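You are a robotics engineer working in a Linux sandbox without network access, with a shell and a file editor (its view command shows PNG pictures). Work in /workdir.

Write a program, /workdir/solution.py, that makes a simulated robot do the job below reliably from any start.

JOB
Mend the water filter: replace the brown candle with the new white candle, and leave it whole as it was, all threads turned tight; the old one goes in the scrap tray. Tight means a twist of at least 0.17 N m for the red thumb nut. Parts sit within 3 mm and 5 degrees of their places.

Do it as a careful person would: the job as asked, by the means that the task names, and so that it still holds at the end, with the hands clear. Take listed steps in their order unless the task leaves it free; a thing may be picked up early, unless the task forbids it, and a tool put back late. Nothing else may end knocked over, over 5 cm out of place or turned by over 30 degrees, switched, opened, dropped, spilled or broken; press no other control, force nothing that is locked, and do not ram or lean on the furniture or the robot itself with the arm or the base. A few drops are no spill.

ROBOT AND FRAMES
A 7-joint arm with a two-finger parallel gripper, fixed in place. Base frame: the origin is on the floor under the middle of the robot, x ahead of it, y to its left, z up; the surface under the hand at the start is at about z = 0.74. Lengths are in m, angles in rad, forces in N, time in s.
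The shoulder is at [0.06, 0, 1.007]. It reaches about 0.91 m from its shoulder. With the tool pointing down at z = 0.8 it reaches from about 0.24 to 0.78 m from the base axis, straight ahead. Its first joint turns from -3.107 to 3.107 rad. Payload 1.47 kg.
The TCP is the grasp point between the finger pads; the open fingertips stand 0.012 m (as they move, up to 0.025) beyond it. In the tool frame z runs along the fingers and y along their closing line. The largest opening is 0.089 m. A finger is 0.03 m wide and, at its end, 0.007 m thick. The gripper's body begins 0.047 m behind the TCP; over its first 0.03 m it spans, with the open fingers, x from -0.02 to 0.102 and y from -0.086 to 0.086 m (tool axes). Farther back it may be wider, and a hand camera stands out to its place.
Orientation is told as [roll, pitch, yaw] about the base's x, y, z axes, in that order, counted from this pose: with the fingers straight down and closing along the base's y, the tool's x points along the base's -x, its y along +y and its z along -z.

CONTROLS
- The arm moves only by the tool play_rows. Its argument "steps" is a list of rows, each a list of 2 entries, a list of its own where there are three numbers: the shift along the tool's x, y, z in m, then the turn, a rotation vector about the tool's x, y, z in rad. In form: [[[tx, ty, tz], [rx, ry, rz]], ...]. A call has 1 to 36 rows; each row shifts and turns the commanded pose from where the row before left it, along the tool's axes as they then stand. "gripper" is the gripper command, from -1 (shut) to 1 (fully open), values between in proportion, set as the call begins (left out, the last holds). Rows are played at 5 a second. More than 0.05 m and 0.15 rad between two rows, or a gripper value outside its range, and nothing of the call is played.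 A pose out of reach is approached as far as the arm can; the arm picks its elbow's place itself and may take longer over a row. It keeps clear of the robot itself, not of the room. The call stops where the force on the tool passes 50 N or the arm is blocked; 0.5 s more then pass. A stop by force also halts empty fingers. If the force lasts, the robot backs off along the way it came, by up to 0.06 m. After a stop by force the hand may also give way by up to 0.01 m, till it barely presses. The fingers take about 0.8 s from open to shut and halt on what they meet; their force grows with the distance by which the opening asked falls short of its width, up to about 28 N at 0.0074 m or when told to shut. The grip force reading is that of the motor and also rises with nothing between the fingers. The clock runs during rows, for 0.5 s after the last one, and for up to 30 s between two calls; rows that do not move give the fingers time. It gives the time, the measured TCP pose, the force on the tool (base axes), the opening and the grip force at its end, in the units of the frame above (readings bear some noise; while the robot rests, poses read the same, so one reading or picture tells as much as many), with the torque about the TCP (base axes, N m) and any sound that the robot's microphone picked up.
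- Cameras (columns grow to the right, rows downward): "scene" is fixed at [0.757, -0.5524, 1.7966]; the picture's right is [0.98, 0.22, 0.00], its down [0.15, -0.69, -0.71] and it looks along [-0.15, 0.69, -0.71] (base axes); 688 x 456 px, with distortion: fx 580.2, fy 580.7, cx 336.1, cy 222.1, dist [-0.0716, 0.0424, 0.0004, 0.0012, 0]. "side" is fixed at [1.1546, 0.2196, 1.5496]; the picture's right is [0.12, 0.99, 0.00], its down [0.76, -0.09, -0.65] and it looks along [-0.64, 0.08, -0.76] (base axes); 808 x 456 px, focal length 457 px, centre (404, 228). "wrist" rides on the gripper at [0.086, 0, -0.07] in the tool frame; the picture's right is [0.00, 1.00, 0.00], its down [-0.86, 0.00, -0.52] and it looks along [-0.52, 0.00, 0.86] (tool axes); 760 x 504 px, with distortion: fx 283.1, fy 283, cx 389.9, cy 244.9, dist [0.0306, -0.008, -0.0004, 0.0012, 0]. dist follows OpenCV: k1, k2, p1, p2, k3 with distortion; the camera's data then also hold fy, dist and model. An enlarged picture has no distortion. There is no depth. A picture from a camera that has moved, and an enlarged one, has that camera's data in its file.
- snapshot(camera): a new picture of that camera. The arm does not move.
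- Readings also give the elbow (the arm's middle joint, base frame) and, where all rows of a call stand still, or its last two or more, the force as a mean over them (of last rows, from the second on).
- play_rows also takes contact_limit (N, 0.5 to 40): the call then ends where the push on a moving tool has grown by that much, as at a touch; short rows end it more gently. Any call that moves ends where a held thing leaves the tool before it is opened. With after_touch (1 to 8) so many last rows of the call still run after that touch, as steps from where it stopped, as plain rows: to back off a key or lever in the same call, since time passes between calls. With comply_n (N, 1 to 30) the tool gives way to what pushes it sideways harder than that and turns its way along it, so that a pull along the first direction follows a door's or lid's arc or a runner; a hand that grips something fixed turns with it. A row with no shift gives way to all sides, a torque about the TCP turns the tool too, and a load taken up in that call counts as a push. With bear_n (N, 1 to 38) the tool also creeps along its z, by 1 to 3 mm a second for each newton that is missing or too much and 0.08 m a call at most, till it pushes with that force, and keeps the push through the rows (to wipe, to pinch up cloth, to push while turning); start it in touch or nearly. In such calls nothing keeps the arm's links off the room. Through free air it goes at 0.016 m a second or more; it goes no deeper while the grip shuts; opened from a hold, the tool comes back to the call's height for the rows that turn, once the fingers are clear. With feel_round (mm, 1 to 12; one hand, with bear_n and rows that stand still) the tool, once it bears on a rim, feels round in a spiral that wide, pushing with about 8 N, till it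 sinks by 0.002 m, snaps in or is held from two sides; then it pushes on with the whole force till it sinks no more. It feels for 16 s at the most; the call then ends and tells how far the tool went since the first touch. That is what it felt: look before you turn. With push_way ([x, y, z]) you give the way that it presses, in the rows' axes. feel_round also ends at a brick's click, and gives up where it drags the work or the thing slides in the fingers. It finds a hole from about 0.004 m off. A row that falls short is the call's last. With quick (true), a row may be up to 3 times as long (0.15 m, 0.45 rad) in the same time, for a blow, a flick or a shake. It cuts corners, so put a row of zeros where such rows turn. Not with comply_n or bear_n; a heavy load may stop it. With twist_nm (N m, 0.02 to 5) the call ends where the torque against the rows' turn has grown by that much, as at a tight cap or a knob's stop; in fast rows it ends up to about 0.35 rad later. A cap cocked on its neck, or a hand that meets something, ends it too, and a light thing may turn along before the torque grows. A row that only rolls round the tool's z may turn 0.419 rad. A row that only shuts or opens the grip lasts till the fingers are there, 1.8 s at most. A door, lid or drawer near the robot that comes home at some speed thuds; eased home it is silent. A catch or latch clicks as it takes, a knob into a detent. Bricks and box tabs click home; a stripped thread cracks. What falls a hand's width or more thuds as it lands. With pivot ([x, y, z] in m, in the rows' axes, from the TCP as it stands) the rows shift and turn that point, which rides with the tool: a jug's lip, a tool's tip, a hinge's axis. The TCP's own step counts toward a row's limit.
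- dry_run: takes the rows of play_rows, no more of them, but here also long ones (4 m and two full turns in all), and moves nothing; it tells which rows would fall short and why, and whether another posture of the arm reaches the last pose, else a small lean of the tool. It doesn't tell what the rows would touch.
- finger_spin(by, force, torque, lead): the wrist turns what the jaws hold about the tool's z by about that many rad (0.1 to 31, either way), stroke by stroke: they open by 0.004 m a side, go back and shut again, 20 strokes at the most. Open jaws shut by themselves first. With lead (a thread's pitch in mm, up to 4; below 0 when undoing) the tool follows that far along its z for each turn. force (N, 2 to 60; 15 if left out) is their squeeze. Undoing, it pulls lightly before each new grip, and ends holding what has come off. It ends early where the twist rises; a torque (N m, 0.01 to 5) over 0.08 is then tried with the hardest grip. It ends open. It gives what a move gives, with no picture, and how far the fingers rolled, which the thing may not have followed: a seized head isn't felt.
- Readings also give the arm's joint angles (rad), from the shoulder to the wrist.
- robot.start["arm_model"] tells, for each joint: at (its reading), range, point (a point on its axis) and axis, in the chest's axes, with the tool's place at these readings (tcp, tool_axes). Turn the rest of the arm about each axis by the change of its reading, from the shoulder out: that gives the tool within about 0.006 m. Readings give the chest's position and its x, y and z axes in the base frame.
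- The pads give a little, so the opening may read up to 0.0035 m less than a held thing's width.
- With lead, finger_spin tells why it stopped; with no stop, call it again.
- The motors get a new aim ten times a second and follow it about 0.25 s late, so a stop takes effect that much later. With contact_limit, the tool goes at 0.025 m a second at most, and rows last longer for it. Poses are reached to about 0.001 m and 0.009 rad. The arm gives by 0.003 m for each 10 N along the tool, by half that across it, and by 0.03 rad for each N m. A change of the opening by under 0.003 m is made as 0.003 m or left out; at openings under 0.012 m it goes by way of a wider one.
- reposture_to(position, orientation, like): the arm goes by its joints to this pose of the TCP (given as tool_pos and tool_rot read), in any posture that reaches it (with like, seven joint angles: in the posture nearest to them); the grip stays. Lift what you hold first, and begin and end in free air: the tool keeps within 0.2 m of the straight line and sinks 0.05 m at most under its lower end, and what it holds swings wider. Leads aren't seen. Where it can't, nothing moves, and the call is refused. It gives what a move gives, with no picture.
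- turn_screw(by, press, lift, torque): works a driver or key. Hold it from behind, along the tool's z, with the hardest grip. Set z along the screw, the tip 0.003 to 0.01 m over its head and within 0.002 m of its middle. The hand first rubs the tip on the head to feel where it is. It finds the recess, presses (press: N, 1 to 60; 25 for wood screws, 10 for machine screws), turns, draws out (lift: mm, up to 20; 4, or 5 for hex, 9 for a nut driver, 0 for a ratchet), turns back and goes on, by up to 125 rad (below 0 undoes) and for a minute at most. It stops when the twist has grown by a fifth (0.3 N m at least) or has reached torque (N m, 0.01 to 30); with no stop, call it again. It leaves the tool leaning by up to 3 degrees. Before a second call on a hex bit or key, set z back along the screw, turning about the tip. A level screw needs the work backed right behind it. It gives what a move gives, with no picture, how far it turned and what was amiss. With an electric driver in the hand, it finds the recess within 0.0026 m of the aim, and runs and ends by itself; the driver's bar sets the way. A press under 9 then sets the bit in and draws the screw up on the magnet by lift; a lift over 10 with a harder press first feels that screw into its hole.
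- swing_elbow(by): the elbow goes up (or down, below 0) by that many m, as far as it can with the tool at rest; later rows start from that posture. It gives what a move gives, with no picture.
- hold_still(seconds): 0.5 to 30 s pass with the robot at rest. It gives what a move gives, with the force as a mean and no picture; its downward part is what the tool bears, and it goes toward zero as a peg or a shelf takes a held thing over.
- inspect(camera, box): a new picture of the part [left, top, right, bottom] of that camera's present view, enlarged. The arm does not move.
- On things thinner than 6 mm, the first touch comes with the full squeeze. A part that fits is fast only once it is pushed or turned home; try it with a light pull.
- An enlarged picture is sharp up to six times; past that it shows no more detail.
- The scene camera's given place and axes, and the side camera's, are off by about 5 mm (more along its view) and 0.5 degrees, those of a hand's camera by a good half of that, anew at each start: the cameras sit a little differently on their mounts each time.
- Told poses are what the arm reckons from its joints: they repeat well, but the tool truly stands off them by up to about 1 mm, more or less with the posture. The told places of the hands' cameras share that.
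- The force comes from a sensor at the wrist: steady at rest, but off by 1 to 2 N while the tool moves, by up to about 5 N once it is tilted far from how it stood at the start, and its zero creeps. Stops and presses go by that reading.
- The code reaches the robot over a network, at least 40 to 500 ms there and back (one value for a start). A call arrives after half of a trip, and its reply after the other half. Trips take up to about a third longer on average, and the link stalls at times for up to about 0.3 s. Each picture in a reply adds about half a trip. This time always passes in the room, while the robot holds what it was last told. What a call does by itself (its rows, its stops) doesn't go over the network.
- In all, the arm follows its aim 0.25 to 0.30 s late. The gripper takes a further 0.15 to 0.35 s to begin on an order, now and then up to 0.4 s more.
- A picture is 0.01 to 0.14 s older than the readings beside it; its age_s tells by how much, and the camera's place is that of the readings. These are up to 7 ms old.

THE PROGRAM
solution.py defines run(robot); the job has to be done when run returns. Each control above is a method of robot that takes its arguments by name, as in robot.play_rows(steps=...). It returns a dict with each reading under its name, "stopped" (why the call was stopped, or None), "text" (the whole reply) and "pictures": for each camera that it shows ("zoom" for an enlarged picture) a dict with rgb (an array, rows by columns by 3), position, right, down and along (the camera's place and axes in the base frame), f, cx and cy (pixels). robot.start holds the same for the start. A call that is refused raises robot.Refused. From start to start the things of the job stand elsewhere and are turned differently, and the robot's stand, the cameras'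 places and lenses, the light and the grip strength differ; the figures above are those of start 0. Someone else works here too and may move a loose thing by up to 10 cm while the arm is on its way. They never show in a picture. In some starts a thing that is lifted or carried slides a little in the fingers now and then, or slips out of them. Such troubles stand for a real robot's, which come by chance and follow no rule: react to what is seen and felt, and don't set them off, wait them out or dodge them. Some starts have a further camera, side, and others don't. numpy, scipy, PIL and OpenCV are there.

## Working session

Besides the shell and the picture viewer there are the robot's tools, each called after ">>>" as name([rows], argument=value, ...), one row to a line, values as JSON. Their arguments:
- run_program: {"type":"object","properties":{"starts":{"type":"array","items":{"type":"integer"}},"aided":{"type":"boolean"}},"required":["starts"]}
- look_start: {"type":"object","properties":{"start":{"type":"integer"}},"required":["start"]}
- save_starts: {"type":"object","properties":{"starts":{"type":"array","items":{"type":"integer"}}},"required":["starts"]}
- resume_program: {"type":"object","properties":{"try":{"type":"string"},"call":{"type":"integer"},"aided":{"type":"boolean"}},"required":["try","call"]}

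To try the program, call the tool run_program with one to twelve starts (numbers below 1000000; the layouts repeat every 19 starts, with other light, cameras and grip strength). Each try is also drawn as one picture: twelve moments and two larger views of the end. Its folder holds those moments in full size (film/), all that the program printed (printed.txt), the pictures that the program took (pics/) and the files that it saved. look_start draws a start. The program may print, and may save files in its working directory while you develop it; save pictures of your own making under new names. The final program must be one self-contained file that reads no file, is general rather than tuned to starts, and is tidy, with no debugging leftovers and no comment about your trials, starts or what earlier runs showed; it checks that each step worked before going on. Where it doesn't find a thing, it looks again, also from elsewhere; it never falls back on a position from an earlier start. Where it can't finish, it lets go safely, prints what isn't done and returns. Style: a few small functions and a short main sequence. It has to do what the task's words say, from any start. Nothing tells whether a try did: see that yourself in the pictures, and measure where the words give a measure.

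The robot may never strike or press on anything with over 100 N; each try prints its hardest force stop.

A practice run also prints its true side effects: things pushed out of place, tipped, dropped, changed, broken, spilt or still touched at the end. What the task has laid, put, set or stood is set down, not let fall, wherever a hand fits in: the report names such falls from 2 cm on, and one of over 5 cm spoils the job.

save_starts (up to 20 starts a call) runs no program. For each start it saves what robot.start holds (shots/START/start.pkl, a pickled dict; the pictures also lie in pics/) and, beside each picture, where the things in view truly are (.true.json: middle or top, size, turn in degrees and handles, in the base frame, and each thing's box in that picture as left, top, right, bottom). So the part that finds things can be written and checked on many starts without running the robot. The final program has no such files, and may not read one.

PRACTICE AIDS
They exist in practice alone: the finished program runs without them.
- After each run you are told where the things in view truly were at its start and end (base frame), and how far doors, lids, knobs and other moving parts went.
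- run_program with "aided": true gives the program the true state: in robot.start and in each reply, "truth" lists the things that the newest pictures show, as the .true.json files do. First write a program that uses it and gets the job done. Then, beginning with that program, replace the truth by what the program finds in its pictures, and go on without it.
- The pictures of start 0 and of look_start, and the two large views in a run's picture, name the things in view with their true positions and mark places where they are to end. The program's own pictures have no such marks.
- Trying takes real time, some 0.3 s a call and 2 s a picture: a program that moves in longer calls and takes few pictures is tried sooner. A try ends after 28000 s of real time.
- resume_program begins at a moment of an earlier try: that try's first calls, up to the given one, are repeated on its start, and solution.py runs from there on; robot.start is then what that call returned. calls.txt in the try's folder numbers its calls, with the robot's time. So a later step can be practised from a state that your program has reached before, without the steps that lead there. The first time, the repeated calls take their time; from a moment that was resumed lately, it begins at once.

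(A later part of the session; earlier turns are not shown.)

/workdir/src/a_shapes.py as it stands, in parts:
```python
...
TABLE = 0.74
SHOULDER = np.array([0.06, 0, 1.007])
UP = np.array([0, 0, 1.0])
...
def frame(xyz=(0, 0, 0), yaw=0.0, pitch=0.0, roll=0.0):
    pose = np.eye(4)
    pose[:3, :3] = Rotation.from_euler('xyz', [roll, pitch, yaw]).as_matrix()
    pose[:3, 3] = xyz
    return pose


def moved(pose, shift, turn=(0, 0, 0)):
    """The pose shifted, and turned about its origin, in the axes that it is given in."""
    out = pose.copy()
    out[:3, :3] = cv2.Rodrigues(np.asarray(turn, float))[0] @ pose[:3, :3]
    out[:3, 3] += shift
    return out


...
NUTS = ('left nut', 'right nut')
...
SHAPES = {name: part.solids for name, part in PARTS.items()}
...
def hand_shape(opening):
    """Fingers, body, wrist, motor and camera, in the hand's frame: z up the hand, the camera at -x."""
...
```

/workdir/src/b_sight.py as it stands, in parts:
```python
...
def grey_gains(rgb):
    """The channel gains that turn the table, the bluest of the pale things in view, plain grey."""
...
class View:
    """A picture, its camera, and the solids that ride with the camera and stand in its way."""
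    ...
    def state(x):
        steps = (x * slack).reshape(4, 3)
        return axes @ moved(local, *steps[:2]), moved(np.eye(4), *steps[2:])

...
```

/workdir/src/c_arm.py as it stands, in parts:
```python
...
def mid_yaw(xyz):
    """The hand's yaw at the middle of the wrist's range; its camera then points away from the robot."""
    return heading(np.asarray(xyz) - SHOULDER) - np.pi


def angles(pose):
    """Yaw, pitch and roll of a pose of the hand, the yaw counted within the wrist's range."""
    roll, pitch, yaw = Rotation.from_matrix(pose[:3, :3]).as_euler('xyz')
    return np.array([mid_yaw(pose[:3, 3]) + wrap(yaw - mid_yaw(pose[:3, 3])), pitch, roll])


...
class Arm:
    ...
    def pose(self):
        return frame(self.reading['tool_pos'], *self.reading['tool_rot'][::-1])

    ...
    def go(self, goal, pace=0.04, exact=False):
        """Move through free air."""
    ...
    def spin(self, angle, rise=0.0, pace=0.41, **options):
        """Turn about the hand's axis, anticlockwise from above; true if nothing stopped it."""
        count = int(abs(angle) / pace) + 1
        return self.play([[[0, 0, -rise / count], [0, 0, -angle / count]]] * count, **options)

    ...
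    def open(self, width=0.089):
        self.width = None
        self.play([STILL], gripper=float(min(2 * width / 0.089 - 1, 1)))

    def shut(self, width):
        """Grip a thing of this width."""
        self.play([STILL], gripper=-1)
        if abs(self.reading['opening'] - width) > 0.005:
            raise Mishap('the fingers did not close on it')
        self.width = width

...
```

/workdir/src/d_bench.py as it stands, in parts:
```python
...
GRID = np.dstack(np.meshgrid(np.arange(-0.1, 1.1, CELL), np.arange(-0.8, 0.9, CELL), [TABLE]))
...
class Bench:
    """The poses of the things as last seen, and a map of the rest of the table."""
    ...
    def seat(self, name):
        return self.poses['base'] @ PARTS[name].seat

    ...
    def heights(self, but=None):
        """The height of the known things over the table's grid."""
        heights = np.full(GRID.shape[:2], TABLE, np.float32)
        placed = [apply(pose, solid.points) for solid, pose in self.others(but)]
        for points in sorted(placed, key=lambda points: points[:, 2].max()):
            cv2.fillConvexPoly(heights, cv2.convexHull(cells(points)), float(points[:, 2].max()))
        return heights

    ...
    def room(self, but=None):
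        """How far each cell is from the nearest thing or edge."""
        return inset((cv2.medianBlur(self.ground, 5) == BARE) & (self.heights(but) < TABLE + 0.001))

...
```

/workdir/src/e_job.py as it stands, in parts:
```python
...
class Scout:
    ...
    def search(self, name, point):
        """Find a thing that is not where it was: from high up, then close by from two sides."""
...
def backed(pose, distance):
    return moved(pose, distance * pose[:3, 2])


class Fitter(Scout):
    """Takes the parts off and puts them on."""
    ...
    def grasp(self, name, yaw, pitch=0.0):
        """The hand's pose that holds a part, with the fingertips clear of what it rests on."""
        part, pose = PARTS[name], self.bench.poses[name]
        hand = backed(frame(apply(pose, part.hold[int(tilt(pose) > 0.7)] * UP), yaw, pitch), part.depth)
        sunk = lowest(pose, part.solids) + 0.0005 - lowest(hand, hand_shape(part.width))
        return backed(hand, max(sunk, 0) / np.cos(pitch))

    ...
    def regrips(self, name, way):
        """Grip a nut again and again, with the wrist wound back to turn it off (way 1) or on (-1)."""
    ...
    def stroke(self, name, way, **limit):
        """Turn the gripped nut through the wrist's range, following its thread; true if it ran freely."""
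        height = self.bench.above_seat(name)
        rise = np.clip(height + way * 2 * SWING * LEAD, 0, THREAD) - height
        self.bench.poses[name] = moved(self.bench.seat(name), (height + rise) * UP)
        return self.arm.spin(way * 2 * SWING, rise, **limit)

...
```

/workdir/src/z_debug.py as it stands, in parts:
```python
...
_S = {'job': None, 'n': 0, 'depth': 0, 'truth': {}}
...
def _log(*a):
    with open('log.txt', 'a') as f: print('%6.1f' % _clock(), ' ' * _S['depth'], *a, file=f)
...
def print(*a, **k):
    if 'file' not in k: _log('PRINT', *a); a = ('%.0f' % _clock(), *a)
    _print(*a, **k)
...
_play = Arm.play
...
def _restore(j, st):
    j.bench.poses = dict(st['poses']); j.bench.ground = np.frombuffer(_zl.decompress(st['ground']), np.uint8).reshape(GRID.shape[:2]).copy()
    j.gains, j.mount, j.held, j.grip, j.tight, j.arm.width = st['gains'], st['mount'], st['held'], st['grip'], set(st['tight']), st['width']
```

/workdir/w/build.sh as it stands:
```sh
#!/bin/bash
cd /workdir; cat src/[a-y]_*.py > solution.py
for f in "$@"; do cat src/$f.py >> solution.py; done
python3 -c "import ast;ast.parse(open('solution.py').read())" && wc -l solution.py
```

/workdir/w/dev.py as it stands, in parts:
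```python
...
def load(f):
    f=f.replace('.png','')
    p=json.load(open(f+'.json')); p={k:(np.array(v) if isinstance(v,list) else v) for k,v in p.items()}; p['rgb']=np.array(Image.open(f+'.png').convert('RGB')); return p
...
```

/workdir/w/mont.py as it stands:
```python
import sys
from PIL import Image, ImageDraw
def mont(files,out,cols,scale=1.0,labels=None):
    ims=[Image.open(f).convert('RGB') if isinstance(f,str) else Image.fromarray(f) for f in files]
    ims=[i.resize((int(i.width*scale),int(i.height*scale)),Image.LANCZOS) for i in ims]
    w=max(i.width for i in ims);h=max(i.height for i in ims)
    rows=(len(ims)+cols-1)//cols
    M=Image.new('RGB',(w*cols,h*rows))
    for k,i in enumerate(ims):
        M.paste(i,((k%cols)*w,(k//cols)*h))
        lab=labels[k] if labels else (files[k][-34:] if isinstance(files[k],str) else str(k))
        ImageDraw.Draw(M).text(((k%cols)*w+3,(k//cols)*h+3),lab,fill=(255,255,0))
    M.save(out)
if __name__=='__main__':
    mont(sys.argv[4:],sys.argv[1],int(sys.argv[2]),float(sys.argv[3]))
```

```bash
cd /workdir; cat > w/tw.py <<'EOF'
import re,sys
for r in sys.argv[2:]:
    print('==',r); out=[]; cur=[]; n=0
    for l in open(f'runs/{r}/log.txt'):
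        if ' tighten ' in l and 'PRINT' not in l or 'finish' in l:
            if cur: out.append(' '.join(cur)); cur=[]
            out.append(l.strip()); n=0
        m=re.search(r'twist \[(.*)\]',l)
        if m:
            a=[float(x) for x in m.group(1).split(',')]; cur.append('%d'%round(100*sum(a)/len(a))); n+=1
            if n%30==1: out.append(' '.join(cur)); cur=[]
    k=0
    for o in out:
        k=0 if 'tighten' in o else k+1
        if k<=int(sys.argv[1]): print(o)
EOF
python3 w/tw.py 4 012_start11 012_start16 012_start12 012_start10 012_start5; grep twist runs/012_start11/log.txt | sed -n 20,30p
```

```text
== 012_start11
634.4  tighten left nut
0
2 4 2 8 13 7 15 8 10 4 4 16 14 15 21 13 14 4 9 -5 -2 11 16 11 9 -1 -4 -8 5 24
6 9 18 18 26 21 16 13 5 12 16 18 20 3 5 5 -2 11 13 20 18 5 8 5 3 21 28
1055.5  tighten right nut
-1
1 0 0 1 2 2 1 3 1 3 3 2 1 2 4 4 2 2 4 2 4 3 3 3 3 2 3 4 6 5
4 -1 1 6 6 1 6 -1 7 3 5 5 4 0 2 7 7 7 0 6 3 2 4 6 2 11 4 17 16 17
12 23 21 10 8 0 5 18 24 15 14 7 5 15 30
== 012_start16
550.4  tighten left nut
0
7 9 4 2 6 12 10 10 17 18 15 9 9 4 8 10 16 15 6 13 9 6 5 2 12 18 20 8 9 11
11 8 4 5 -3 -6 -2 10 15 17 10 9 0 2 12 19 16 11 7 3 -5 11 19 17 20 11 12 3 12 20
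6 2 10 16 20 14 12 11 7 8 17 20 13 16 8 7 4 17 18 17 14 6 2 -1 13 15 22 19 18 8
1092.3  tighten right nut
-1
-2 0 2 -1 4 2 1 -1 0 2 -2 1 0 1 1 1 2 2 1 -1 2 1 1 3 3 2 1 3 4 3
2 2 4 3 2 3 3 4 1 1 3 2 5 1 -3 1 5 3 1 1 2 4 5 4 1 8 10 5 8 6
6 5 5 10 7 9 12 10 9 11 10 12 11 11 12 16 10 9 9 -3 0 7 7 12 22 18 22 28
== 012_start12
694.3  tighten left nut
0
4 9 10 7 13 12 12 11 8 6 9 -2 5 13 19 15 18 10 5 2 3 10 15 21 18 9 11 5 1 8
8 2 1 -3 15 22 15 15 15 7 3 7 13 21 16 15 7 6 -2 7 10 20 16 12 10 6 0 11 16 16
5 7 11 19 20 14 8 7 7 13 15 18 19 11 7 7 9 19 22 22 19 11 9 7 8 9 23 19 19 19
2836.5  tighten right nut
-4
-4 -6 -6 -2 -2 -2 -2 -2 -3 -3 0 -2 -1 -3 -2 -1 -1 -3 0 1 -4 -1 0 -2 -2 -5 -2 -1 -1 -3
-2 -6 -1 0 -1 -1 -2 1 0 1 1 2 -1 0 0 -1 -1 -2 0 -2 0 0 -2 -1 -1 -2 -1 -3 -4 -2
-1 0 0 0 2 -1 2 1 -1 1 3 0 3 3 2 5 5 5 4 1 2 8 7 6 5 5 8 5 5 9
== 012_start10
530.8  tighten left nut
0
6 11 10 14 12 12 9 5 7 15 16 21 21 16 16 13 10 6 9 16 22 26 16 16 12 9 3 13 17 27
10 3 13 23 21 17 13 8 9 4 15 24 25 19 14 11 7 6 16 20 20 16 12 9 2 10 19 15 11 7
18 23 21 17 14 11 1 14 24 18 15 14 13 5 10 17 24 17 17 9 2 4 18 23 18 13 12 11 -1 11
1878.8  tighten right nut
2
3 4 5 5 6 3 3 3 4 4 1 4 5 4 6 4 3 6 6 6 3 7 6 8 6 7 6 7 7 6
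6 5 6 7 7 7 7 7 5 8 9 8 7 8 9 5 0 6 8 5 6 9 7 5 4 10 7 7 10 8
10 11 9 10 9 9 9 6 1 7 8 8 7 9 7 6 9 9 10 6 11 9 11 9 9 10 14 16 14 13
== 012_start5
663.5  tighten left nut
0
9 11 11 11 15 17 15 11 13 11 9 3 6 11 24 29
872.4  tighten right nut
0
0 -1 1 -1 0 2 1 2 1 1 1 1 1 0 2 0 1 0 0 1 -2 1 0 0 -1 1 0 0 -1 -1
0 0 0 -3 0 1 0 1 1 2 3 2 2 2 2 3 3 3 4 1 2 3 4 3 3 3 1 2 0 3
-1 0 0 2 3 4 1 5 6 4 5 4 0 1 3 3 4 5 3 5 5 6 5 5 11 5 12 14 5 9
 842.1     twist [0.1, 0.08, 0.1]
 847.2     twist [-0.02, -0.06, -0.07]
 852.3     twist [0.01, 0.0, -0.07]
 857.3     twist [0.13, 0.09, 0.12]
 862.4     twist [0.25, 0.13, 0.11]
 867.4     twist [0.23, 0.13, -0.04]
 872.3     twist [0.14, 0.05, 0.09]
 877.3     twist [-0.02, -0.01, 0.01]
 882.3     twist [-0.04, -0.06, -0.03]
 887.4     twist [-0.07, -0.08, -0.09]
 892.4     twist [0.1, 0.06, -0.01]
```

```bash
cd /workdir && cat > w/recs.py <<'EOF'
import pickle
def recs(r):
    f=open(f'/workdir/runs/{r}/recs.pkl','rb'); R=[]
    while True:
        try: R.append(pickle.load(f))
        except EOFError: return R
EOF
python3 - <<'EOF'
exec(open('/workdir/w/recs.py').read())
R=recs('012_start16')
print([t for t in R[-1]['truth'] if 'nut' in t['name']][0])
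print([ (r['step'],r['state']['calls']) for r in R if r['kind']=='step'])
for s in (16,11,5,4,9,15,13,10,12):
    R=recs(f'012_start{s}'); out=[]
    for r in R:
        if r['kind']=='pic' and any(c[0] in('tighten','finish') for c in r['chain']) and r['chain'][1]==('glance','base'):
            b=[t for t in r['truth'] if t['name']=='filter base'][0]; N=sorted([t for t in r['truth'] if 'nut' in t['name']],key=lambda t:-t['centre'][1])
            out.append((b['yaw'],[(round((n['yaw']-b['yaw'])%360),n['centre'][2]) for n in N]))
    print(s,out)
EOF
grep -h "0.1 \[" runs/012_start16/log.txt | cut -c1-150; ls runs/003_start7 runs/004_start7; tail -n 30 runs/004_start7/printed.txt | cut -c1-150
```

```text
{'name': 'red thumb nut', 'centre': [0.554, 0.33, 0.88], 'size': [0.024, 0.024, 0.015], 'yaw': 74.0, 'tilt': 0, 'foot_top_z': [0.873, 0.888]}
[(('set_aside', 'left nut'), 21), (('set_aside', 'right nut'), 87), (('set_aside', 'housing'), 158), (('throw_out', 'brown candle'), 188), (('put_on', 'white candle'), 219), (('put_on', 'housing'), 248), (('put_on', 'left nut'), 278), (('put_on', 'right nut'), 304), (('tighten', 'left nut'), 331), (('tighten', 'right nut'), 800), (('finish',), 1218)]
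16 [(-46.0, [(1, 0.902), (237, 0.886), (114, 0.886)]), (-49.0, [(4, 0.902), (124, 0.88), (114, 0.886)]), (-49.0, [(4, 0.902), (124, 0.88), (114, 0.886)]), (-51.0, [(6, 0.902), (125, 0.88), (117, 0.881)]), (-51.0, [(6, 0.902), (125, 0.88), (117, 0.881)])]
11 [(-37.0, [(129, 0.886), (171, 0.886)]), (-39.0, [(33, 0.88), (171, 0.886)]), (-39.0, [(33, 0.88), (171, 0.886)]), (-41.0, [(35, 0.88), (170, 0.88)]), (-41.0, [(35, 0.88), (170, 0.88)])]
5 [(-36.0, [(351, 0.902), (295, 0.886), (190, 0.886)]), (-38.0, [(353, 0.902), (202, 0.88), (190, 0.886)]), (-38.0, [(353, 0.902), (202, 0.88), (190, 0.886)]), (-38.0, [(353, 0.902), (203, 0.88), (188, 0.881)]), (-38.0, [(353, 0.902), (203, 0.88), (188, 0.881)])]
4 [(-41.0, [(50, 0.886), (56, 0.886)]), (-44.0, [(294, 0.88), (56, 0.886)]), (-44.0, [(294, 0.88), (56, 0.886)]), (-46.0, [(296, 0.88), (55, 0.881)]), (-46.0, [(296, 0.88), (55, 0.881)])]
9 [(-43.0, [(358, 0.902), (293, 0.886), (91, 0.886)]), (-43.0, [(358, 0.902), (194, 0.88), (91, 0.886)]), (-43.0, [(358, 0.902), (194, 0.88), (91, 0.886)]), (-45.0, [(0, 0.902), (195, 0.88), (88, 0.881)]), (-45.0, [(0, 0.902), (195, 0.88), (88, 0.881)])]
15 [(-70.0, [(25, 0.902), (89, 0.886), (234, 0.886)]), (-71.0, [(26, 0.902), (320, 0.88), (233, 0.886)]), (-71.0, [(26, 0.902), (320, 0.88), (233, 0.886)]), (-73.0, [(28, 0.902), (322, 0.88), (233, 0.881)]), (-73.0, [(28, 0.902), (322, 0.88), (233, 0.881)])]
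13 [(-16.0, [(331, 0.902), (151, 0.886), (194, 0.886)]), (-15.0, [(330, 0.902), (26, 0.88), (195, 0.886)]), (-15.0, [(330, 0.902), (26, 0.88), (195, 0.886)]), (-18.0, [(333, 0.902), (28, 0.88), (193, 0.881)]), (-18.0, [(333, 0.902), (28, 0.88), (193, 0.881)])]
10 [(-60.0, [(169, 0.886), (219, 0.886)]), (-62.0, [(351, 0.88), (219, 0.886)]), (-63.0, [(18, 0.902), (345, 0.88), (220, 0.886)]), (-63.0, [(345, 0.88), (220, 0.886)]), (-65.0, [(346, 0.88), (339, 0.881)]), (-65.0, [(346, 0.88), (339, 0.881)])]
12 [(-12.0, [(156, 0.886), (44, 0.886)]), (-16.0, [(336, 0.88), (44, 0.886)]), (-22.0, [(320, 0.88), (44, 0.886)]), (-22.0, [(320, 0.88), (44, 0.886)]), (-27.0, [(323, 0.88), (140, 0.881)]), (-34.0, [(324, 0.88), (119, 0.881)]), (-36.0, [(323, 0.88), (103, 0.881)]), (-36.0, [(323, 0.88), (103, 0.881)])]
 573.9   . 13 0.1 [0.5521, 0.3252, 0.9045] j7 2.532 F [2.2, -2.5, 0.3] T 0.01 o 0.0237 27.6 
 584.4   . 13 0.1 [0.5519, 0.3254, 0.904] j7 2.546 F [3.0, -0.2, 0.3] T 0.01 o 0.0237 27.5 
 596.2   . 13 0.1 [0.5519, 0.3252, 0.9036] j7 2.546 F [1.1, -1.5, 0.4] T 0.02 o 0.0231 27.9 
 607.5   . 13 0.1 [0.5514, 0.3246, 0.9027] j7 2.536 F [-0.7, -3.8, 2.4] T 0.01 o 0.0231 28.2 
 618.8   . 13 0.1 [0.5515, 0.3244, 0.9022] j7 2.543 F [-0.2, -2.9, 2.4] T 0.02 o 0.0231 27.9 
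 629.9   . 13 0.1 [0.5517, 0.3248, 0.9] j7 2.543 F [-0.6, -3.8, 1.0] T 0.02 o 0.0231 27.7 
 640.7   . 13 0.1 [0.552, 0.3253, 0.9005] j7 2.541 F [-0.4, -1.7, 0.8] T 0.01 o 0.0237 28.0 
 649.3   . 13 0.1 [0.5523, 0.3265, 0.8993] j7 -0.574 F [0.1, 0.1, 0.3] T -0.1 o 0.0237 28.2 stopped in row 6: the torque grew by the amount as
1115.9   . 13 0.1 [0.6136, 0.2591, 0.9058] j7 2.506 F [-0.9, -1.9, 1.6] T -0.03 o 0.0231 27.7 
1126.0   . 13 0.1 [0.6131, 0.2586, 0.9053] j7 2.508 F [2.5, 0.8, 2.1] T 0.02 o 0.0231 28.2 
1136.9   . 13 0.1 [0.6129, 0.2582, 0.9041] j7 2.512 F [-0.7, -2.0, 1.8] T -0.01 o 0.0231 28.5 
1147.1   . 13 0.1 [0.6137, 0.2591, 0.9033] j7 2.513 F [-0.9, -3.8, 2.0] T 0.01 o 0.0231 28.3 
1157.7   . 13 0.1 [0.6129, 0.2584, 0.9029] j7 2.508 F [-0.5, -2.1, 1.8] T 0.0 o 0.0237 27.6 
1168.3   . 13 0.1 [0.6135, 0.2587, 0.9024] j7 2.505 F [-0.1, -2.9, 2.2] T 0.01 o 0.0237 27.8 
1176.8   . 13 0.1 [0.6131, 0.2601, 0.9021] j7 -1.887 F [-1.4, -0.7, 0.8] T -0.02 o 0.0237 27.8 stopped in row 3: the torque grew by the amount as
runs/003_start7:
calls.txt
film
film.png
pics
printed.txt
solution.py

runs/004_start7:
calls.txt
film
film.png
pics
printed.txt
solution.py
spin t 197.6 p [0.4162, 0.3156, 0.9076] r [0.016, 0.009, -2.714] F [-0.3, 0.0, -0.2] T [0.01, -0.05, 0.01] o 0.036 g 0.1 j7 0.346  
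clock: 197.6
tool_pos: [0.4162, 0.3156, 0.9076]
tool_rot: [0.016, 0.009, -2.714]
contact_force: [-0.3, 0.0, -0.2]
mean force: [-0.11, 0.09, -0.13]
wrist_torque: [0.01, -0.05, 0.01]
opening: 0.036
gripper_force: 0.1
joint angles: [0.401, 0.091, 0.337, 2.117, -0.059, 0.935, 0.346]
elbow: [0.1231, 0.0461, 1.2939]
chest position: [0.0001, 0.0, 1.0069]
chest axes: [[1.0, 0.0, 0.0], [0.0, 1.0, 0.0], [0.0, 0.0, 1.0]]
fingers rolled: -12.008
strokes: 6
spin t 206.8 p [0.4161, 0.316, 0.9127] r [-0.012, -0.014, 0.251] F [-0.1, 0.0, -0.3] T [0.01, -0.01, 0.01] o 0.024 g 27.7 j7 -2.611 STOP it has come o
clock: 206.8
tool_pos: [0.4161, 0.316, 0.9127]
tool_rot: [-0.012, -0.014, 0.251]
contact_force: [-0.1, 0.0, -0.3]
wrist_torque: [0.01, -0.01, 0.01]
opening: 0.024
gripper_force: 27.7
joint angles: [0.262, 0.087, 0.48, 2.114, -0.072, 0.946, -2.611]
elbow: [0.123, 0.0419, 1.2948]
chest position: [0.0001, 0.0, 1.0069]
chest axes: [[1.0, 0.0, 0.0], [0.0, 1.0, 0.0], [0.0, 0.0, 1.0]]
fingers rolled: -2.967
strokes: 2
stopped: it has come off its thread and is still held
```

```bash
cd /workdir && for r in 002 003 005 006 007; do echo "== $r $(wc -l < runs/${r}_start7/printed.txt)"; sed -n '/^def run/,$p' runs/${r}_start7/solution.py | grep -v "^\s*$" | head -40 | cut -c1-170; done | head -120
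```

```text
== 002 22
def run(robot):
    a=Arm(robot)
    h=a.thing('filter housing')[0]; c=np.array(h['centre']); yaw=np.radians(h['yaw']+90)
    w=np.array(a.thing('white candle')[0]['centre'])
    f=np.array([np.cos(yaw),np.sin(yaw),0])
    r=robot.inspect(camera='scene',box=[0,100,330,440]); print(r['text']); print(r.keys()); print({k:v for k,v in r['pictures']['zoom'].items() if k!='rgb'})
    r=a.go([c[0],c[1],1.05]-f*0.1,yaw); print(r['text'], r['pictures'].keys())
    r=a.go([c[0],c[1],0.93]-f*0.06,yaw)
    zoom(a,c,90)
    zoom(a,c+[0,0,0.06],60)
    zoom(a,w,60)
    r=a.go([c[0],c[1],0.93],yaw)
    zoom(a,c+[0,0,0.06],90)
    r=a.go([c[0],c[1],0.95]-f*0.1,yaw)
    r=a.go([c[0],c[1],0.84]-f*0.1,yaw,pitch=-0.5)
    zoom(a,c,120)
    r=a.go([c[0],c[1],0.95]-f*0.1,yaw)
    r=a.go([c[0],c[1],1.05]-f*0.1,np.radians(45),pitch=-0.5)
    robot.snapshot(camera='wrist')
== 003 1
def run(robot):
    a=Arm(robot)
    l=a.thing('water filter leaflet')[0]; c=np.array(l['centre']); yaw=np.radians(l['yaw']+90)
    f=np.array([np.cos(yaw),np.sin(yaw),0]); s=np.array([-f[1],f[0],0])
    r=a.go([c[0],c[1],1.08]-f*0.2,yaw,pitch=-0.5)
    robot.snapshot(camera='wrist')
    for dz,df in((0.05,0.02),(-0.08,-0.045)):
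        for ds in (0.135,0,-0.135):
            zoom(a,c+s*ds+f*df+[0,0,dz],62)
== 005 71
def run(robot):
    a=Arm(robot)
    h=a.thing('filter housing')[0]; c=np.array(h['centre']); yaw=np.radians(h['yaw'])
    nuts=[np.array(t['centre']) for t in a.thing('red thumb nut')]
    w=np.array(a.thing('white candle')[0]['centre']); tray=a.thing('scrap tray')[0]; tray=np.array(tray.get('top',tray.get('centre')))
    spots=[(0.28,0.30),(0.23,0.35)]; hs=(0.22,0.47)
    for n,s in zip(nuts,spots):
        a.go([n[0],n[1],0.97],yaw,gripper=0.0)
        a.go([n[0],n[1],0.92],yaw)
        a.go([n[0],n[1],0.900],yaw,contact_limit=4)
        for i in range(5):
            r=robot.finger_spin(by=-31,force=20,lead=-1.5,torque=0.5)
            a.note(r,'spin'); print(r.get('fingers rolled'),r.get('strokes'))
            if r['opening']<0.026: break
        a.sync()
        up(a,0.95); a.go([s[0],s[1],0.95],yaw); up(a,0.79); zoom(a,a.p-[0,0,0.02],70); down(a,0.755); a.grip(0.045); zoom(a,a.p-[0,0,0.02],70); up(a,0.95)
    a.go([c[0],c[1],0.95],yaw,gripper=0.1)
    zoom(a,c+[0,0,0.05],120)
    down(a,0.886); a.grip(0); zoom(a,c+[0,0,0.05],150)
    up(a,0.91,step=0.005); zoom(a,c+[0,0,0.05],150);up(a,1.02,step=0.02); zoom(a,c+[0,0,0.1],150)
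    a.go([hs[0],hs[1],1.02],yaw); up(a,0.875); down(a,0.84); a.grip(0.05); up(a,0.95); snap(a)
    a.go([c[0],c[1],0.95],yaw,gripper=0.25); snap(a);zoom(a,c,90)
    down(a,0.852); a.grip(0); zoom(a,c+[0,0,0.02],120)
    up(a,0.88,step=0.003,contact_limit=30); up(a,0.98); zoom(a,c-[0,0,0.03],50)
    a.go([tray[0],tray[1],0.98],yaw); up(a,0.85); down(a,0.81); a.grip(0.06); up(a,0.97)
    f=np.array([-np.sin(yaw),np.cos(yaw),0])
    a.go([c[0],c[1],0.97],yaw); snap(a)
    a.go([c[0],c[1],0.92]-0.03*f,yaw+np.pi/2); zoom(a,c-[0,0,0.03],50); zoom(a,c+[0,0,0.06],120)
    a.go([c[0],c[1],0.95]-0.11*f,yaw+np.pi/2)
    a.go([c[0],c[1],0.83]-0.09*f,yaw+np.pi/2,pitch=-0.6); zoom(a,c-[0,0,0.03],50); zoom(a,c+[0,0,0.03],140); zoom(a,nuts[0],45)
    a.go([c[0],c[1],0.97]-0.11*f,yaw+np.pi/2)
    a.go([w[0],w[1],0.97],yaw); snap(a)
    up(a,0.86); snap(a); down(a,0.822); a.grip(0); zoom(a,w,120); up(a,0.98)
    a.go([c[0],c[1],0.98],yaw); up(a,0.895); snap(a); zoom(a,c,120)
    down(a,0.845,6); snap(a); print(a.thing('white candle'))
== 006 80
def run(robot):
    a=Arm(robot)
    c=np.array([0.4403,0.2758,0.821]); yaw=np.radians(-59)
    nuts=[np.array([0.4166,0.3154,0.88]),np.array([0.4643,0.2361,0.88])]
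    w=np.array([0.365,0.391,0.78])
    f=np.array([-np.sin(yaw),np.cos(yaw),0])
    spots=[(0.28,0.299),(0.229,0.349)]; hs=(0.2212,0.4706)
    a.go([c[0],c[1],0.97]-0.11*f,yaw+np.pi/2)
    a.go([w[0],w[1],0.97],yaw); snap(a)
    up(a,0.86); snap(a); down(a,0.822); a.grip(0); zoom(a,w,120); up(a,0.98)
    a.go([c[0],c[1],0.98],yaw); up(a,0.895); zoom(a,c,120)
    down(a,0.845,6); snap(a); print(a.thing('white candle'))
    a.grip(0.055); up(a,0.95)
    a.go([hs[0],hs[1],0.95],yaw); up(a,0.88); down(a,0.857); a.grip(0); up(a,1.02)
    a.go([c[0],c[1],1.02],yaw); up(a,0.93,step=0.02); zoom(a,c+[0,0,0.07],150); down(a,0.87,6); snap(a); print(a.thing('filter housing'))
    a.grip(0.05); up(a,0.95)
    n=nuts[0]; s=spots[0]
    a.go([s[0],s[1],0.95],yaw); up(a,0.79); down(a,0.766); a.grip(0); up(a,0.95)
    a.go([n[0],n[1],0.95],yaw); up(a,0.925); zoom(a,n,70);  down(a,0.90,3); zoom(a,n,70)
    for i in range(5):
        r=robot.finger_spin(by=31,force=20,lead=1.5,torque=0.25)
        a.note(r,'spin'); print(r['text']); zoom(a,n,70); snap(a); print(a.thing('red thumb nut'))
        if r['stopped']: break
== 007 158
def run(robot):
    a=Arm(robot)
    c=np.array([0.4403,0.2758,0.821]); yaw=np.radians(-59)
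    nuts=[np.array([0.4166,0.3154,0.88]),np.array([0.4643,0.2361,0.88])]
    w=np.array([0.365,0.391,0.78])
    f=np.array([-np.sin(yaw),np.cos(yaw),0])
    spots=[(0.28,0.299),(0.229,0.349)]; hs=(0.2212,0.4706)
    a.go([c[0],c[1],0.97]-0.11*f,yaw+np.pi/2)
    a.go([hs[0],hs[1],0.97],yaw); up(a,0.88); down(a,0.857); a.grip(0); up(a,1.02)
    a.go([c[0],c[1],1.02],yaw); up(a,0.93,step=0.02); down(a,0.87,6)
    a.grip(0.05); up(a,0.95)
    n=nuts[0]; s=spots[0]
    a.go([s[0],s[1],0.95],yaw); up(a,0.79); down(a,0.766); a.grip(0); up(a,0.95)
    a.go([n[0],n[1],0.95],yaw+1.0); up(a,0.925); down(a,0.90,3)
    G=0.034/0.089*2-1
    for i in range(12):
        r=roll(a,4.6,0.001,-1,twist_nm=0.1)
        if r['stopped']: break
        r=roll(a,-4.6,0,G)
    a.note(robot.hold_still(seconds=0.5))
    for i in range(14):
        r=roll(a,0.04,0.001)
        if abs(r['wrist_torque'][2])>0.3: break
    a.note(robot.hold_still(seconds=1))
    snap(a); print(a.thing('red thumb nut'),a.thing('filter base'))
    a.grip(0.034,1); a.grip(0,1)
    for i in range(14):
        r=roll(a,-0.02,0.001)
    a.grip(0.034,1); a.grip(0,1)
```

```bash
cd /workdir && cat > w/state.py <<'EOF'
# usage: state.py run calls  -> src/z_state.py
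import sys,pickle,base64
exec(open('/workdir/w/recs.py').read())
R=recs(sys.argv[1]); c=int(sys.argv[2])
r=[r for r in R if r['state']['calls']==c and r['kind']=='step'] or [r for r in R if r['state']['calls']==c]
r=r[0]; print(r.get('step'),r.get('chain'))
open('/workdir/src/z_state.py','w').write('''
_STATE = _pk.loads(_b64.b64decode(%r))
def _resumed(robot):
    class R:
        def __getattr__(s, k): return getattr(robot, k)
    r = R(); r.start = dict(robot.start); r.start['pictures'] = robot.snapshot(camera='wrist')['pictures']
    f = Fitter(r); _restore(f, _STATE); _S['calls'] = _STATE['calls'] + 1; _S['pics'] = 1
    return f
''' % base64.b64encode(pickle.dumps(r['state'])).decode())
EOF
python3 w/state.py 012_start16 331
cat > src/z_exp2.py <<'EOF'

def _ang(f, tag):
    f.robot.inspect(camera='wrist', box=[250, 150, 510, 322]) if 0 else f.robot.snapshot(camera='scene')
    T = _S['truth']; b = [t for t in T if t['name'] == 'filter base']; N = sorted([t for t in T if 'thumb nut' in t['name']], key=lambda t: -t['centre'][1])
    h = [t for t in T if t['name'] == 'filter housing']
    _log('ANG', tag, [t['yaw'] for t in b], [(round((n['yaw'] - b[0]['yaw']) % 360) if b else n['yaw'], n['centre'][2]) for n in N], [(t['centre'][2], t['tilt']) for t in h])
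def _to(f, name, yaw=None):
    arm = f.arm; yaw = mid_yaw(f.bench.seat(name)[:3, 3]) + 1.8
    g = f.grasp(name, yaw); arm.go(moved(arm.pose, (0.93 - arm.pose[2, 3]) * UP)); arm.go(moved(g, (0.93 - g[2, 3]) * UP)); arm.go(g, 0.01, exact=True); arm.shut(0.024)
def run(robot):
    f = _resumed(robot); arm = f.arm; _ang(f, 'start')
    for name in NUTS:
        for k, _ in enumerate(f.regrips(name, -1)):
            f.stroke(name, -1)
            if k == 6: break
        arm.open(0.044); arm.go(backed(arm.pose, 0.04)); _ang(f, name)
    for k in range(7):
        for name in NUTS:
            _to(f, name); T = []
            for j in range(4):
                _play(arm, [[[0, 0, 0], [0, 0, 0.15]]]); T.append(arm.reading['wrist_torque'][2])
            arm.open(0.044); _ang(f, f'{name} {T}')
    for name in NUTS * 2:
        _to(f, name); y = angles(arm.pose)[0]; arm.spin(-2, pace=0.2, twist_nm=0.3); d = angles(arm.pose)[0] - y
        arm.open(0.044); _ang(f, f'{name} brisk {d:.2f}')
    for name in NUTS:
        _to(f, name); arm.open(0.034); r = arm.reading = robot.finger_spin(by=3, force=60, torque=0.3, lead=1)
        _ang(f, f'{name} finger_spin {r.get("fingers rolled")} {r["stopped"]}'); arm.open(0.044)
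    for name in NUTS:
        for k in range(3):
            _to(f, name); T = []
            for j in range(5):
                _play(arm, [[[0, 0, 0], [0, 0, -0.1]]]); T.append(arm.reading['wrist_torque'][2])
            arm.open(0.044); _ang(f, f'{name} undo {T}')
EOF
w/build.sh z_debug z_state z_exp2
```

```text
('tighten', 'left nut') None
1258 solution.py
```

>>> resume_program(try="012_start16", call=331, aided=true)

```text
start 16: the program ran to its end; ended at 1083 s after 395 calls; force stops 0; side effects: none; picture: runs/013_start16/film.png
truly, at the start (base frame, m): filter base middle [0.579, 0.288, 0.814], turned -46.0 degrees; white candle middle [0.501, 0.396, 0.78], turned -18.0 degrees; filter housing middle [0.584, 0.293, 0.821], turned -46.0 degrees; red thumb nut middle [0.553, 0.326, 0.88], turned -46.0 degrees; red thumb nut middle [0.616, 0.26, 0.88], turned -46.0 degrees; brown candle middle [0.584, 0.293, 0.81], turned -46.0 degrees; scrap tray top [0.713, 0.191, 0.744], turned 145.0 degrees; water filter leaflet middle [0.55, 0.553, 0.883], turned -45.0 degrees; milk powder sachet middle [0.513, 0.173, 0.748], turned -58.0 degrees; scrap tray middle [0.713, 0.191, 0.751], turned 145.0 degrees; can of kidney beans middle [0.832, 0.423, 0.908], turned 65.0 degrees
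truly, at the end (base frame, m): filter base middle [0.578, 0.287, 0.814], turned -47.0 degrees; white candle middle [0.584, 0.293, 0.81], turned -19.0 degrees; filter housing middle [0.583, 0.293, 0.821], turned -47.0 degrees; red thumb nut middle [0.552, 0.326, 0.88], turned -155.0 degrees; red thumb nut middle [0.615, 0.259, 0.881], turned 109.0 degrees; brown candle middle [0.713, 0.191, 0.784], turned -17.0 degrees; scrap tray top [0.713, 0.191, 0.744], turned 145.0 degrees; scrap tray middle [0.713, 0.191, 0.751], turned 145.0 degrees; milk powder sachet middle [0.513, 0.173, 0.748], turned -58.0 degrees; can of kidney beans middle [0.832, 0.423, 0.908], turned 65.0 degrees; water filter leaflet middle [0.55, 0.553, 0.883], turned -45.0 degrees; trail meal pouch middle [0.881, 0.456, 0.838], turned -45.0 degrees; tall cardboard box middle [0.894, 0.469, 0.885], turned -45.0 degrees; locking tab middle [0.834, 0.531, 1.001], turned to -0.0 degrees (shut 0.0, open 90.0); locking tongue middle [0.826, 0.54, 1.017], turned to -6.0 degrees (shut 0.0, open 60.0); crank cap middle [0.951, 0.244, 0.747], turned 37.0 degrees
truly, parts that move: locking tongue turns from 0 (shut) to 60 (open) degrees: -6 at the start, -6 to -6 on the way, -6 at the end; locking tab turns from 0 (shut) to 90 (open) degrees: -0 at the start, -0 to -0 on the way, -0 at the end; cardboard box lid turns from 0 (shut) to 180 (open) degrees: 179.5 at the start, 179.5 to 179.5 on the way, 179.5 at the end; tuck flap turns from 0 (shut) to 90 (open) degrees: 3 at the start, 3 to 3 on the way, 3 at the end; lamp shade turns from -50 (shut) to 40 (open) degrees: 0 at the start, 0 to 0 on the way, 0 at the end
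```

```bash
cd /workdir; grep ANG runs/013_start16/log.txt | cut -c1-170
```

```text
 550.8  ANG start [-46.0] [(237, 0.886), (114, 0.886)] [(0.821, 0)]
 632.9  ANG left nut [-46.0] [(310, 0.881), (114, 0.886)] [(0.821, 0)]
 721.8  ANG right nut [-46.0] [(309, 0.881), (183, 0.881)] [(0.821, 0)]
 742.0  ANG left nut [0.01, -0.01, -0.04, 0.0] [-46.0] [(275, 0.881), (183, 0.881)] [(0.821, 0)]
 754.9  ANG right nut [0.0, 0.01, -0.02, -0.02] [-46.0] [(275, 0.881), (149, 0.881)] [(0.821, 0)]
 768.2  ANG left nut [0.02, 0.02, 0.01, 0.02] [-46.0] [(241, 0.88), (149, 0.881)] [(0.822, 0)]
 780.9  ANG right nut [0.01, 0.01, 0.0, 0.03] [-46.0] [(241, 0.88), (115, 0.88)] [(0.821, 0)]
 794.1  ANG left nut [0.06, 0.11, 0.15, 0.21] [-46.0] [(209, 0.88), (115, 0.88)] [(0.821, 0)]
 807.1  ANG right nut [0.17, 0.17, 0.13, 0.26] [-46.0] [(209, 0.88), (95, 0.88)] [(0.821, 0)]
 820.1  ANG left nut [0.21, 0.22, 0.32, 0.32] [-46.0] [(201, 0.88), (95, 0.88)] [(0.821, 0)]
 834.6  ANG right nut [0.24, 0.33, 0.19, 0.21] [-47.0] [(202, 0.88), (82, 0.88)] [(0.821, 0)]
 847.7  ANG left nut [0.27, 0.19, 0.16, 0.34] [-47.0] [(201, 0.88), (82, 0.88)] [(0.821, 0)]
 860.1  ANG right nut [0.18, 0.2, 0.25, 0.24] [-47.0] [(201, 0.88), (81, 0.88)] [(0.821, 0)]
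 873.2  ANG left nut [0.28, 0.22, 0.15, 0.35] [-47.0] [(200, 0.88), (81, 0.88)] [(0.821, 0)]
 886.0  ANG right nut [0.18, 0.19, 0.33, 0.23] [-47.0] [(200, 0.88), (81, 0.88)] [(0.821, 0)]
 898.8  ANG left nut [0.32, 0.22, 0.14, 0.39] [-47.0] [(200, 0.88), (81, 0.88)] [(0.821, 0)]
 911.7  ANG right nut [0.2, 0.08, 0.36, 0.23] [-47.0] [(200, 0.88), (80, 0.88)] [(0.821, 0)]
 922.0  ANG left nut brisk -0.05 [-47.0] [(200, 0.88), (80, 0.88)] [(0.821, 0)]
 932.2  ANG right nut brisk -0.39 [-47.0] [(200, 0.88), (80, 0.88)] [(0.821, 0)]
 942.4  ANG left nut brisk -0.04 [-47.0] [(200, 0.88), (80, 0.88)] [(0.821, 0)]
 952.3  ANG right nut brisk -0.05 [-47.0] [(200, 0.88), (80, 0.88)] [(0.821, 0)]
 974.0  ANG left nut finger_spin 0.017 the twist at the wrist rose to the torque asked for [-47.0] [(200, 0.88), (80, 0.88)] [(0.821, 0)]
 999.1  ANG right nut finger_spin 0.367 the twist at the wrist rose to the torque asked for [-47.0] [(199, 0.88), (79, 0.88)] [(0.821, 0)]
1013.8  ANG left nut undo [-0.37, -0.23, -0.25, -0.2, -0.13] [-47.0] [(202, 0.88), (79, 0.88)] [(0.821, 0)]
1027.7  ANG left nut undo [-0.26, -0.39, -0.21, -0.18, -0.23] [-47.0] [(223, 0.88), (79, 0.88)] [(0.821, 0)]
1040.9  ANG left nut undo [-0.17, -0.13, -0.04, -0.08, -0.06] [-47.0] [(252, 0.881), (79, 0.88)] [(0.821, 0)]
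1055.4  ANG right nut undo [-0.14, -0.21, -0.2, -0.14, -0.1] [-47.0] [(252, 0.88), (99, 0.88)] [(0.821, 0)]
1068.8  ANG right nut undo [-0.06, -0.05, -0.06, -0.06, -0.05] [-47.0] [(252, 0.88), (128, 0.88)] [(0.821, 0)]
1082.8  ANG right nut undo [-0.02, 0.0, -0.04, -0.02, -0.02] [-47.0] [(252, 0.88), (156, 0.881)] [(0.821, 0)]
```

```bash
cd /workdir && sed -n '/set_aside housing/,$p' runs/012_start8/log.txt | grep -v true | cut -c1-130; grep -B7 -A3 "did not close" runs/012_start4/log.txt | cut -c1-150; for s in 10 12 17; do echo == $s; grep -B3 -A10 "PRINT.*slipped" runs/012_start$s/log.txt | grep -v "true\|twist"| head -11 | cut -c1-170; done; grep -h TEXT runs/012*/log.txt | cut -c10-200 | head -5; grep -c TEXT runs/012*/log.txt
```

```text
 313.7  set_aside housing 
 315.6   fit blue+brass+10 0.86 (0.5666 0.2800 0.7399 y-0.68 t0.00) d [ 0.2 -0.1  0. ] d020
 315.6   fit blue+glass 0.85 (0.5666 0.2801 0.7699 y-0.68 t0.00) d [-0.   0.  -0.1] d021
 315.6   pick housing 
 319.1    fit blue+glass 0.82 (0.5664 0.2799 0.7700 y-0.68 t0.00) d [-0.1 -0.2  0.1] d022
 333.3   park (-0.0003 -0.0002 -0.0895 y0.00 t0.01)
 339.7  PRINT Stopped: there is no bare spot on the table. Not done: take off the housing, put the brown candle in the tray, put o
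 339.7  give_up 
 339.7   back_off 
 341.6   park (-0.0003 -0.0002 -0.0895 y0.00 t0.01)
 355.5   . 47 4 [0.3823, 0.4748, 0.8318] j7 -1.251 F [0.0, 0.1, 0.0] T 0.01 o 0.0556 26.6 stopped in row 35: the force on the tool
 355.5   release (-0.0003 -0.0002 -0.0895 y0.00 t0.01)
 358.7   back_off 
 530.0  CALL 298
 530.0  put_on right nut 
 532.5   fit red+brass 0.87 (0.3397 0.2611 0.7397 y-2.42 t0.00) d [-0.3  0.4  0. ] d049
 532.5      true right nut [-1.3  0.1  0.3] tilt 0 0
 532.5   pick right nut 
 541.5    fit red+brass 0.93 (0.3405 0.2606 0.7397 y-2.50 t0.00) d [ 0.8 -0.5  0. ] d050
 541.5       true right nut [-0.5 -0.4  0.3] tilt 0 0
 553.0   PRINT The right nut: the fingers did not close on it. Trying again.
 553.0   back_off 
 560.8   fit red+brass 0.00 (0.3405 0.2606 0.7397 y-2.50 t0.00) d [0. 0. 0.] d051
 560.8   search right nut 
== 10
 329.2    fit blue+brown 0.69 (0.5439 0.3859 0.7710 y-1.05 t0.00) d [0.3 0.  0.2] d026
 341.3    . 13 [0.5433, 0.3858, 0.9304] j7 -1.363 F [0.2, 0.4, 0.0] T 0.01 o 0.0 20.0 stopped in row 8: the held thing left the tool; th
 341.3   PRINT The brown candle: it slipped in the fingers. Trying again.
 341.3   back_off 
 345.4   fit blue+brass+8 0.84 (0.5439 0.3856 0.7402 y-1.05 t0.00) d [ 0.2 -0.4  0. ] d027
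 345.4   fit blue+brown 0.71 (0.5438 0.3855 0.7706 y-1.05 t0.00) d [-0.1 -0.1  0.4] d028
 345.4   pick brown candle 
 349.1    fit blue+brown 0.71 (0.5438 0.3854 0.7707 y-1.05 t0.00) d [-0.  -0.1  0.1] d029
 361.6   scrap (0.0002 0.0003 -0.0753 y0.00 t0.01)
 364.0    fit black 0.73 (0.7231 0.2404 0.7400 y2.07 t0.00) d [-0.2  0.1  0. ] d030
== 12
 485.5    fit blue+white 0.87 (0.4875 0.3085 0.7400 y0.05 t0.00) d [ 0.5 -0.2  0. ] d032
 501.7    . 15 [0.488, 0.3088, 0.9397] j7 -2.169 F [0.3, 0.1, 0.3] T -0.03 o 0.0 14.5 stopped in row 11: the held thing left the tool; t
 501.7   PRINT The white candle: it slipped in the fingers. Trying again.
 501.7   back_off 
 505.4   fit blue+white 0.85 (0.4878 0.3095 0.7400 y-0.28 t0.00) d [-0.1  0.7  0. ] d033
 505.4   pick white candle 
 511.8    fit blue+white 0.86 (0.4884 0.3091 0.7400 y-0.26 t0.00) d [ 0.6 -0.4  0. ] d034
 529.1   mount_part (0.0006 0.0004 -0.0749 y-0.04 t0.01)
 531.4    fit blue+brass+6 0.87 (0.5655 0.1896 0.7401 y-0.23 t0.00) d [-0.6  0.4  0. ] d035
 531.4    best blue+white 9 0.3s 0.76 (0.0007 0.0004 -0.0758 y-0.04 t0.01) d036
--
== 17
 339.5    fit blue+glass 0.82 (0.5951 0.2140 0.7699 y-0.82 t0.00) d [-0.1  0.  -0.3] d021
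 354.0    . 13 [0.5959, 0.214, 0.9625] j7 -1.812 F [-0.8, 0.5, -0.1] T -0.02 o 0.0304 2.5 stopped in row 9: the held thing left the tool; th
 354.0   PRINT The housing: it slipped in the fingers. Trying again.
 354.0   back_off 
 358.4   fit blue+brass+10 0.35 (0.5958 0.2080 0.7401 y-0.75 t0.00) d [ 0.6 -6.1  0. ] d022
 358.4   search base 
 363.9    best blue+brass+10 27 0.7s 0.43 (0.5913 0.2115 0.7400 y-0.81 t0.00) d023
 374.7    best blue+brass+10 79 3.4s 0.22 (0.5862 0.2073 0.7400 y-0.84 t0.00) d024
 384.4    best blue+brass+10 57 1.1s 0.45 (0.5914 0.2116 0.7400 y-0.84 t0.00) d025
 394.6    best blue+brass+10 79 3.2s 0.34 (0.5907 0.2123 0.7400 y-0.85 t0.00) d026
 402.4    best blue+brass+10 24 0.6s 0.60 (0.5940 0.2144 0.7400 y-0.83 t0.00) d027
   TEXT the tool went since the first touch: [-0.0002, -0.0012, -0.0079]
   TEXT the tool went since the first touch: [0.0002, -0.0011, -0.0075]
   TEXT the tool went since the first touch: [-0.0004, -0.0019, -0.0079]
   TEXT the tool went since the first touch: [-0.0051, 0.0007, -0.0009]
   TEXT the tool went since the first touch: [0.0007, -0.0007, -0.0072]
runs/012_start10/log.txt:2
runs/012_start11/log.txt:1
runs/012_start12/log.txt:0
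runs/012_start13/log.txt:2
runs/012_start15/log.txt:3
runs/012_start16/log.txt:1
runs/012_start17/log.txt:0
runs/012_start4/log.txt:2
runs/012_start5/log.txt:1
runs/012_start7/log.txt:0
runs/012_start8/log.txt:0
runs/012_start9/log.txt:2
```

```bash
cd /workdir && cat >> w/dev.py <<'EOF'
exec(open('/workdir/w/recs.py').read())
import zlib
def bench_of(st):
    b=Bench(); b.poses=dict(st['poses']); b.ground=np.frombuffer(zlib.decompress(st['ground']),np.uint8).reshape(GRID.shape[:2]).copy(); return b
def ground_img(b,extra=None):
    im=np.array([(0,0,0),(170,170,170),(200,150,60),(40,60,140)],np.uint8)[b.ground]
    im[b.heights()>TABLE+0.001]=(220,40,40)
    if extra is not None: im[extra]=(0,200,0)
    return np.ascontiguousarray(im.transpose(1,0,2)[::-1,::-1])
def picfiles(r): return sorted(f for f in glob.glob(f'/workdir/runs/{r}/pics/*.png') if not f.split('/')[-1].startswith('000'))
def view_of(r,rec,load_held=True):
    st=rec['state']; p=load(picfiles(r)[rec['pic']-1]); hand=frame(st['reading']['tool_pos'],*st['reading']['tool_rot'][::-1])
    ahead=[(s,hand) for s in hand_shape(st['reading']['opening'])[:3]]
    if st['held'] and load_held: ahead+=[(s,hand@st['grip']) for s in SHAPES[st['held']]]
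    return View(p,st['gains'] if st['gains'] is not None else grey_gains(p['rgb']),st['mount'],ahead)
EOF
cat > w/t7.py <<'EOF'
exec(open('/workdir/w/dev.py').read())
ims=[]
for s in (8,4,5,9,10,16):
    R=recs(f'012_start{s}'); r=[r for r in R if r['kind']=='pic' and r['state']['held']=='housing' and r['chain'][0][0]=='park']
    for q in ([r[1],r[2]] if s==8 else r[:1]):
        b=bench_of(q['state']); out = norm(GRID[..., :2] - SHOULDER[:2], axis=2)
        ims.append(ground_img(b,(b.room()>0.08)&(out>0.32)&(out<0.62))[:250,30:330])
    if s==8: ims.append(cv2.resize(np.uint8(np.clip(view_of('012_start8',r[0]).rgb,0,255)),(300,250)))
Image.fromarray(np.vstack([np.hstack(ims[:4]),np.hstack(ims[4:8])])).save('w/m.png')
EOF
python3 w/t7.py
```

```text
(no output)
```

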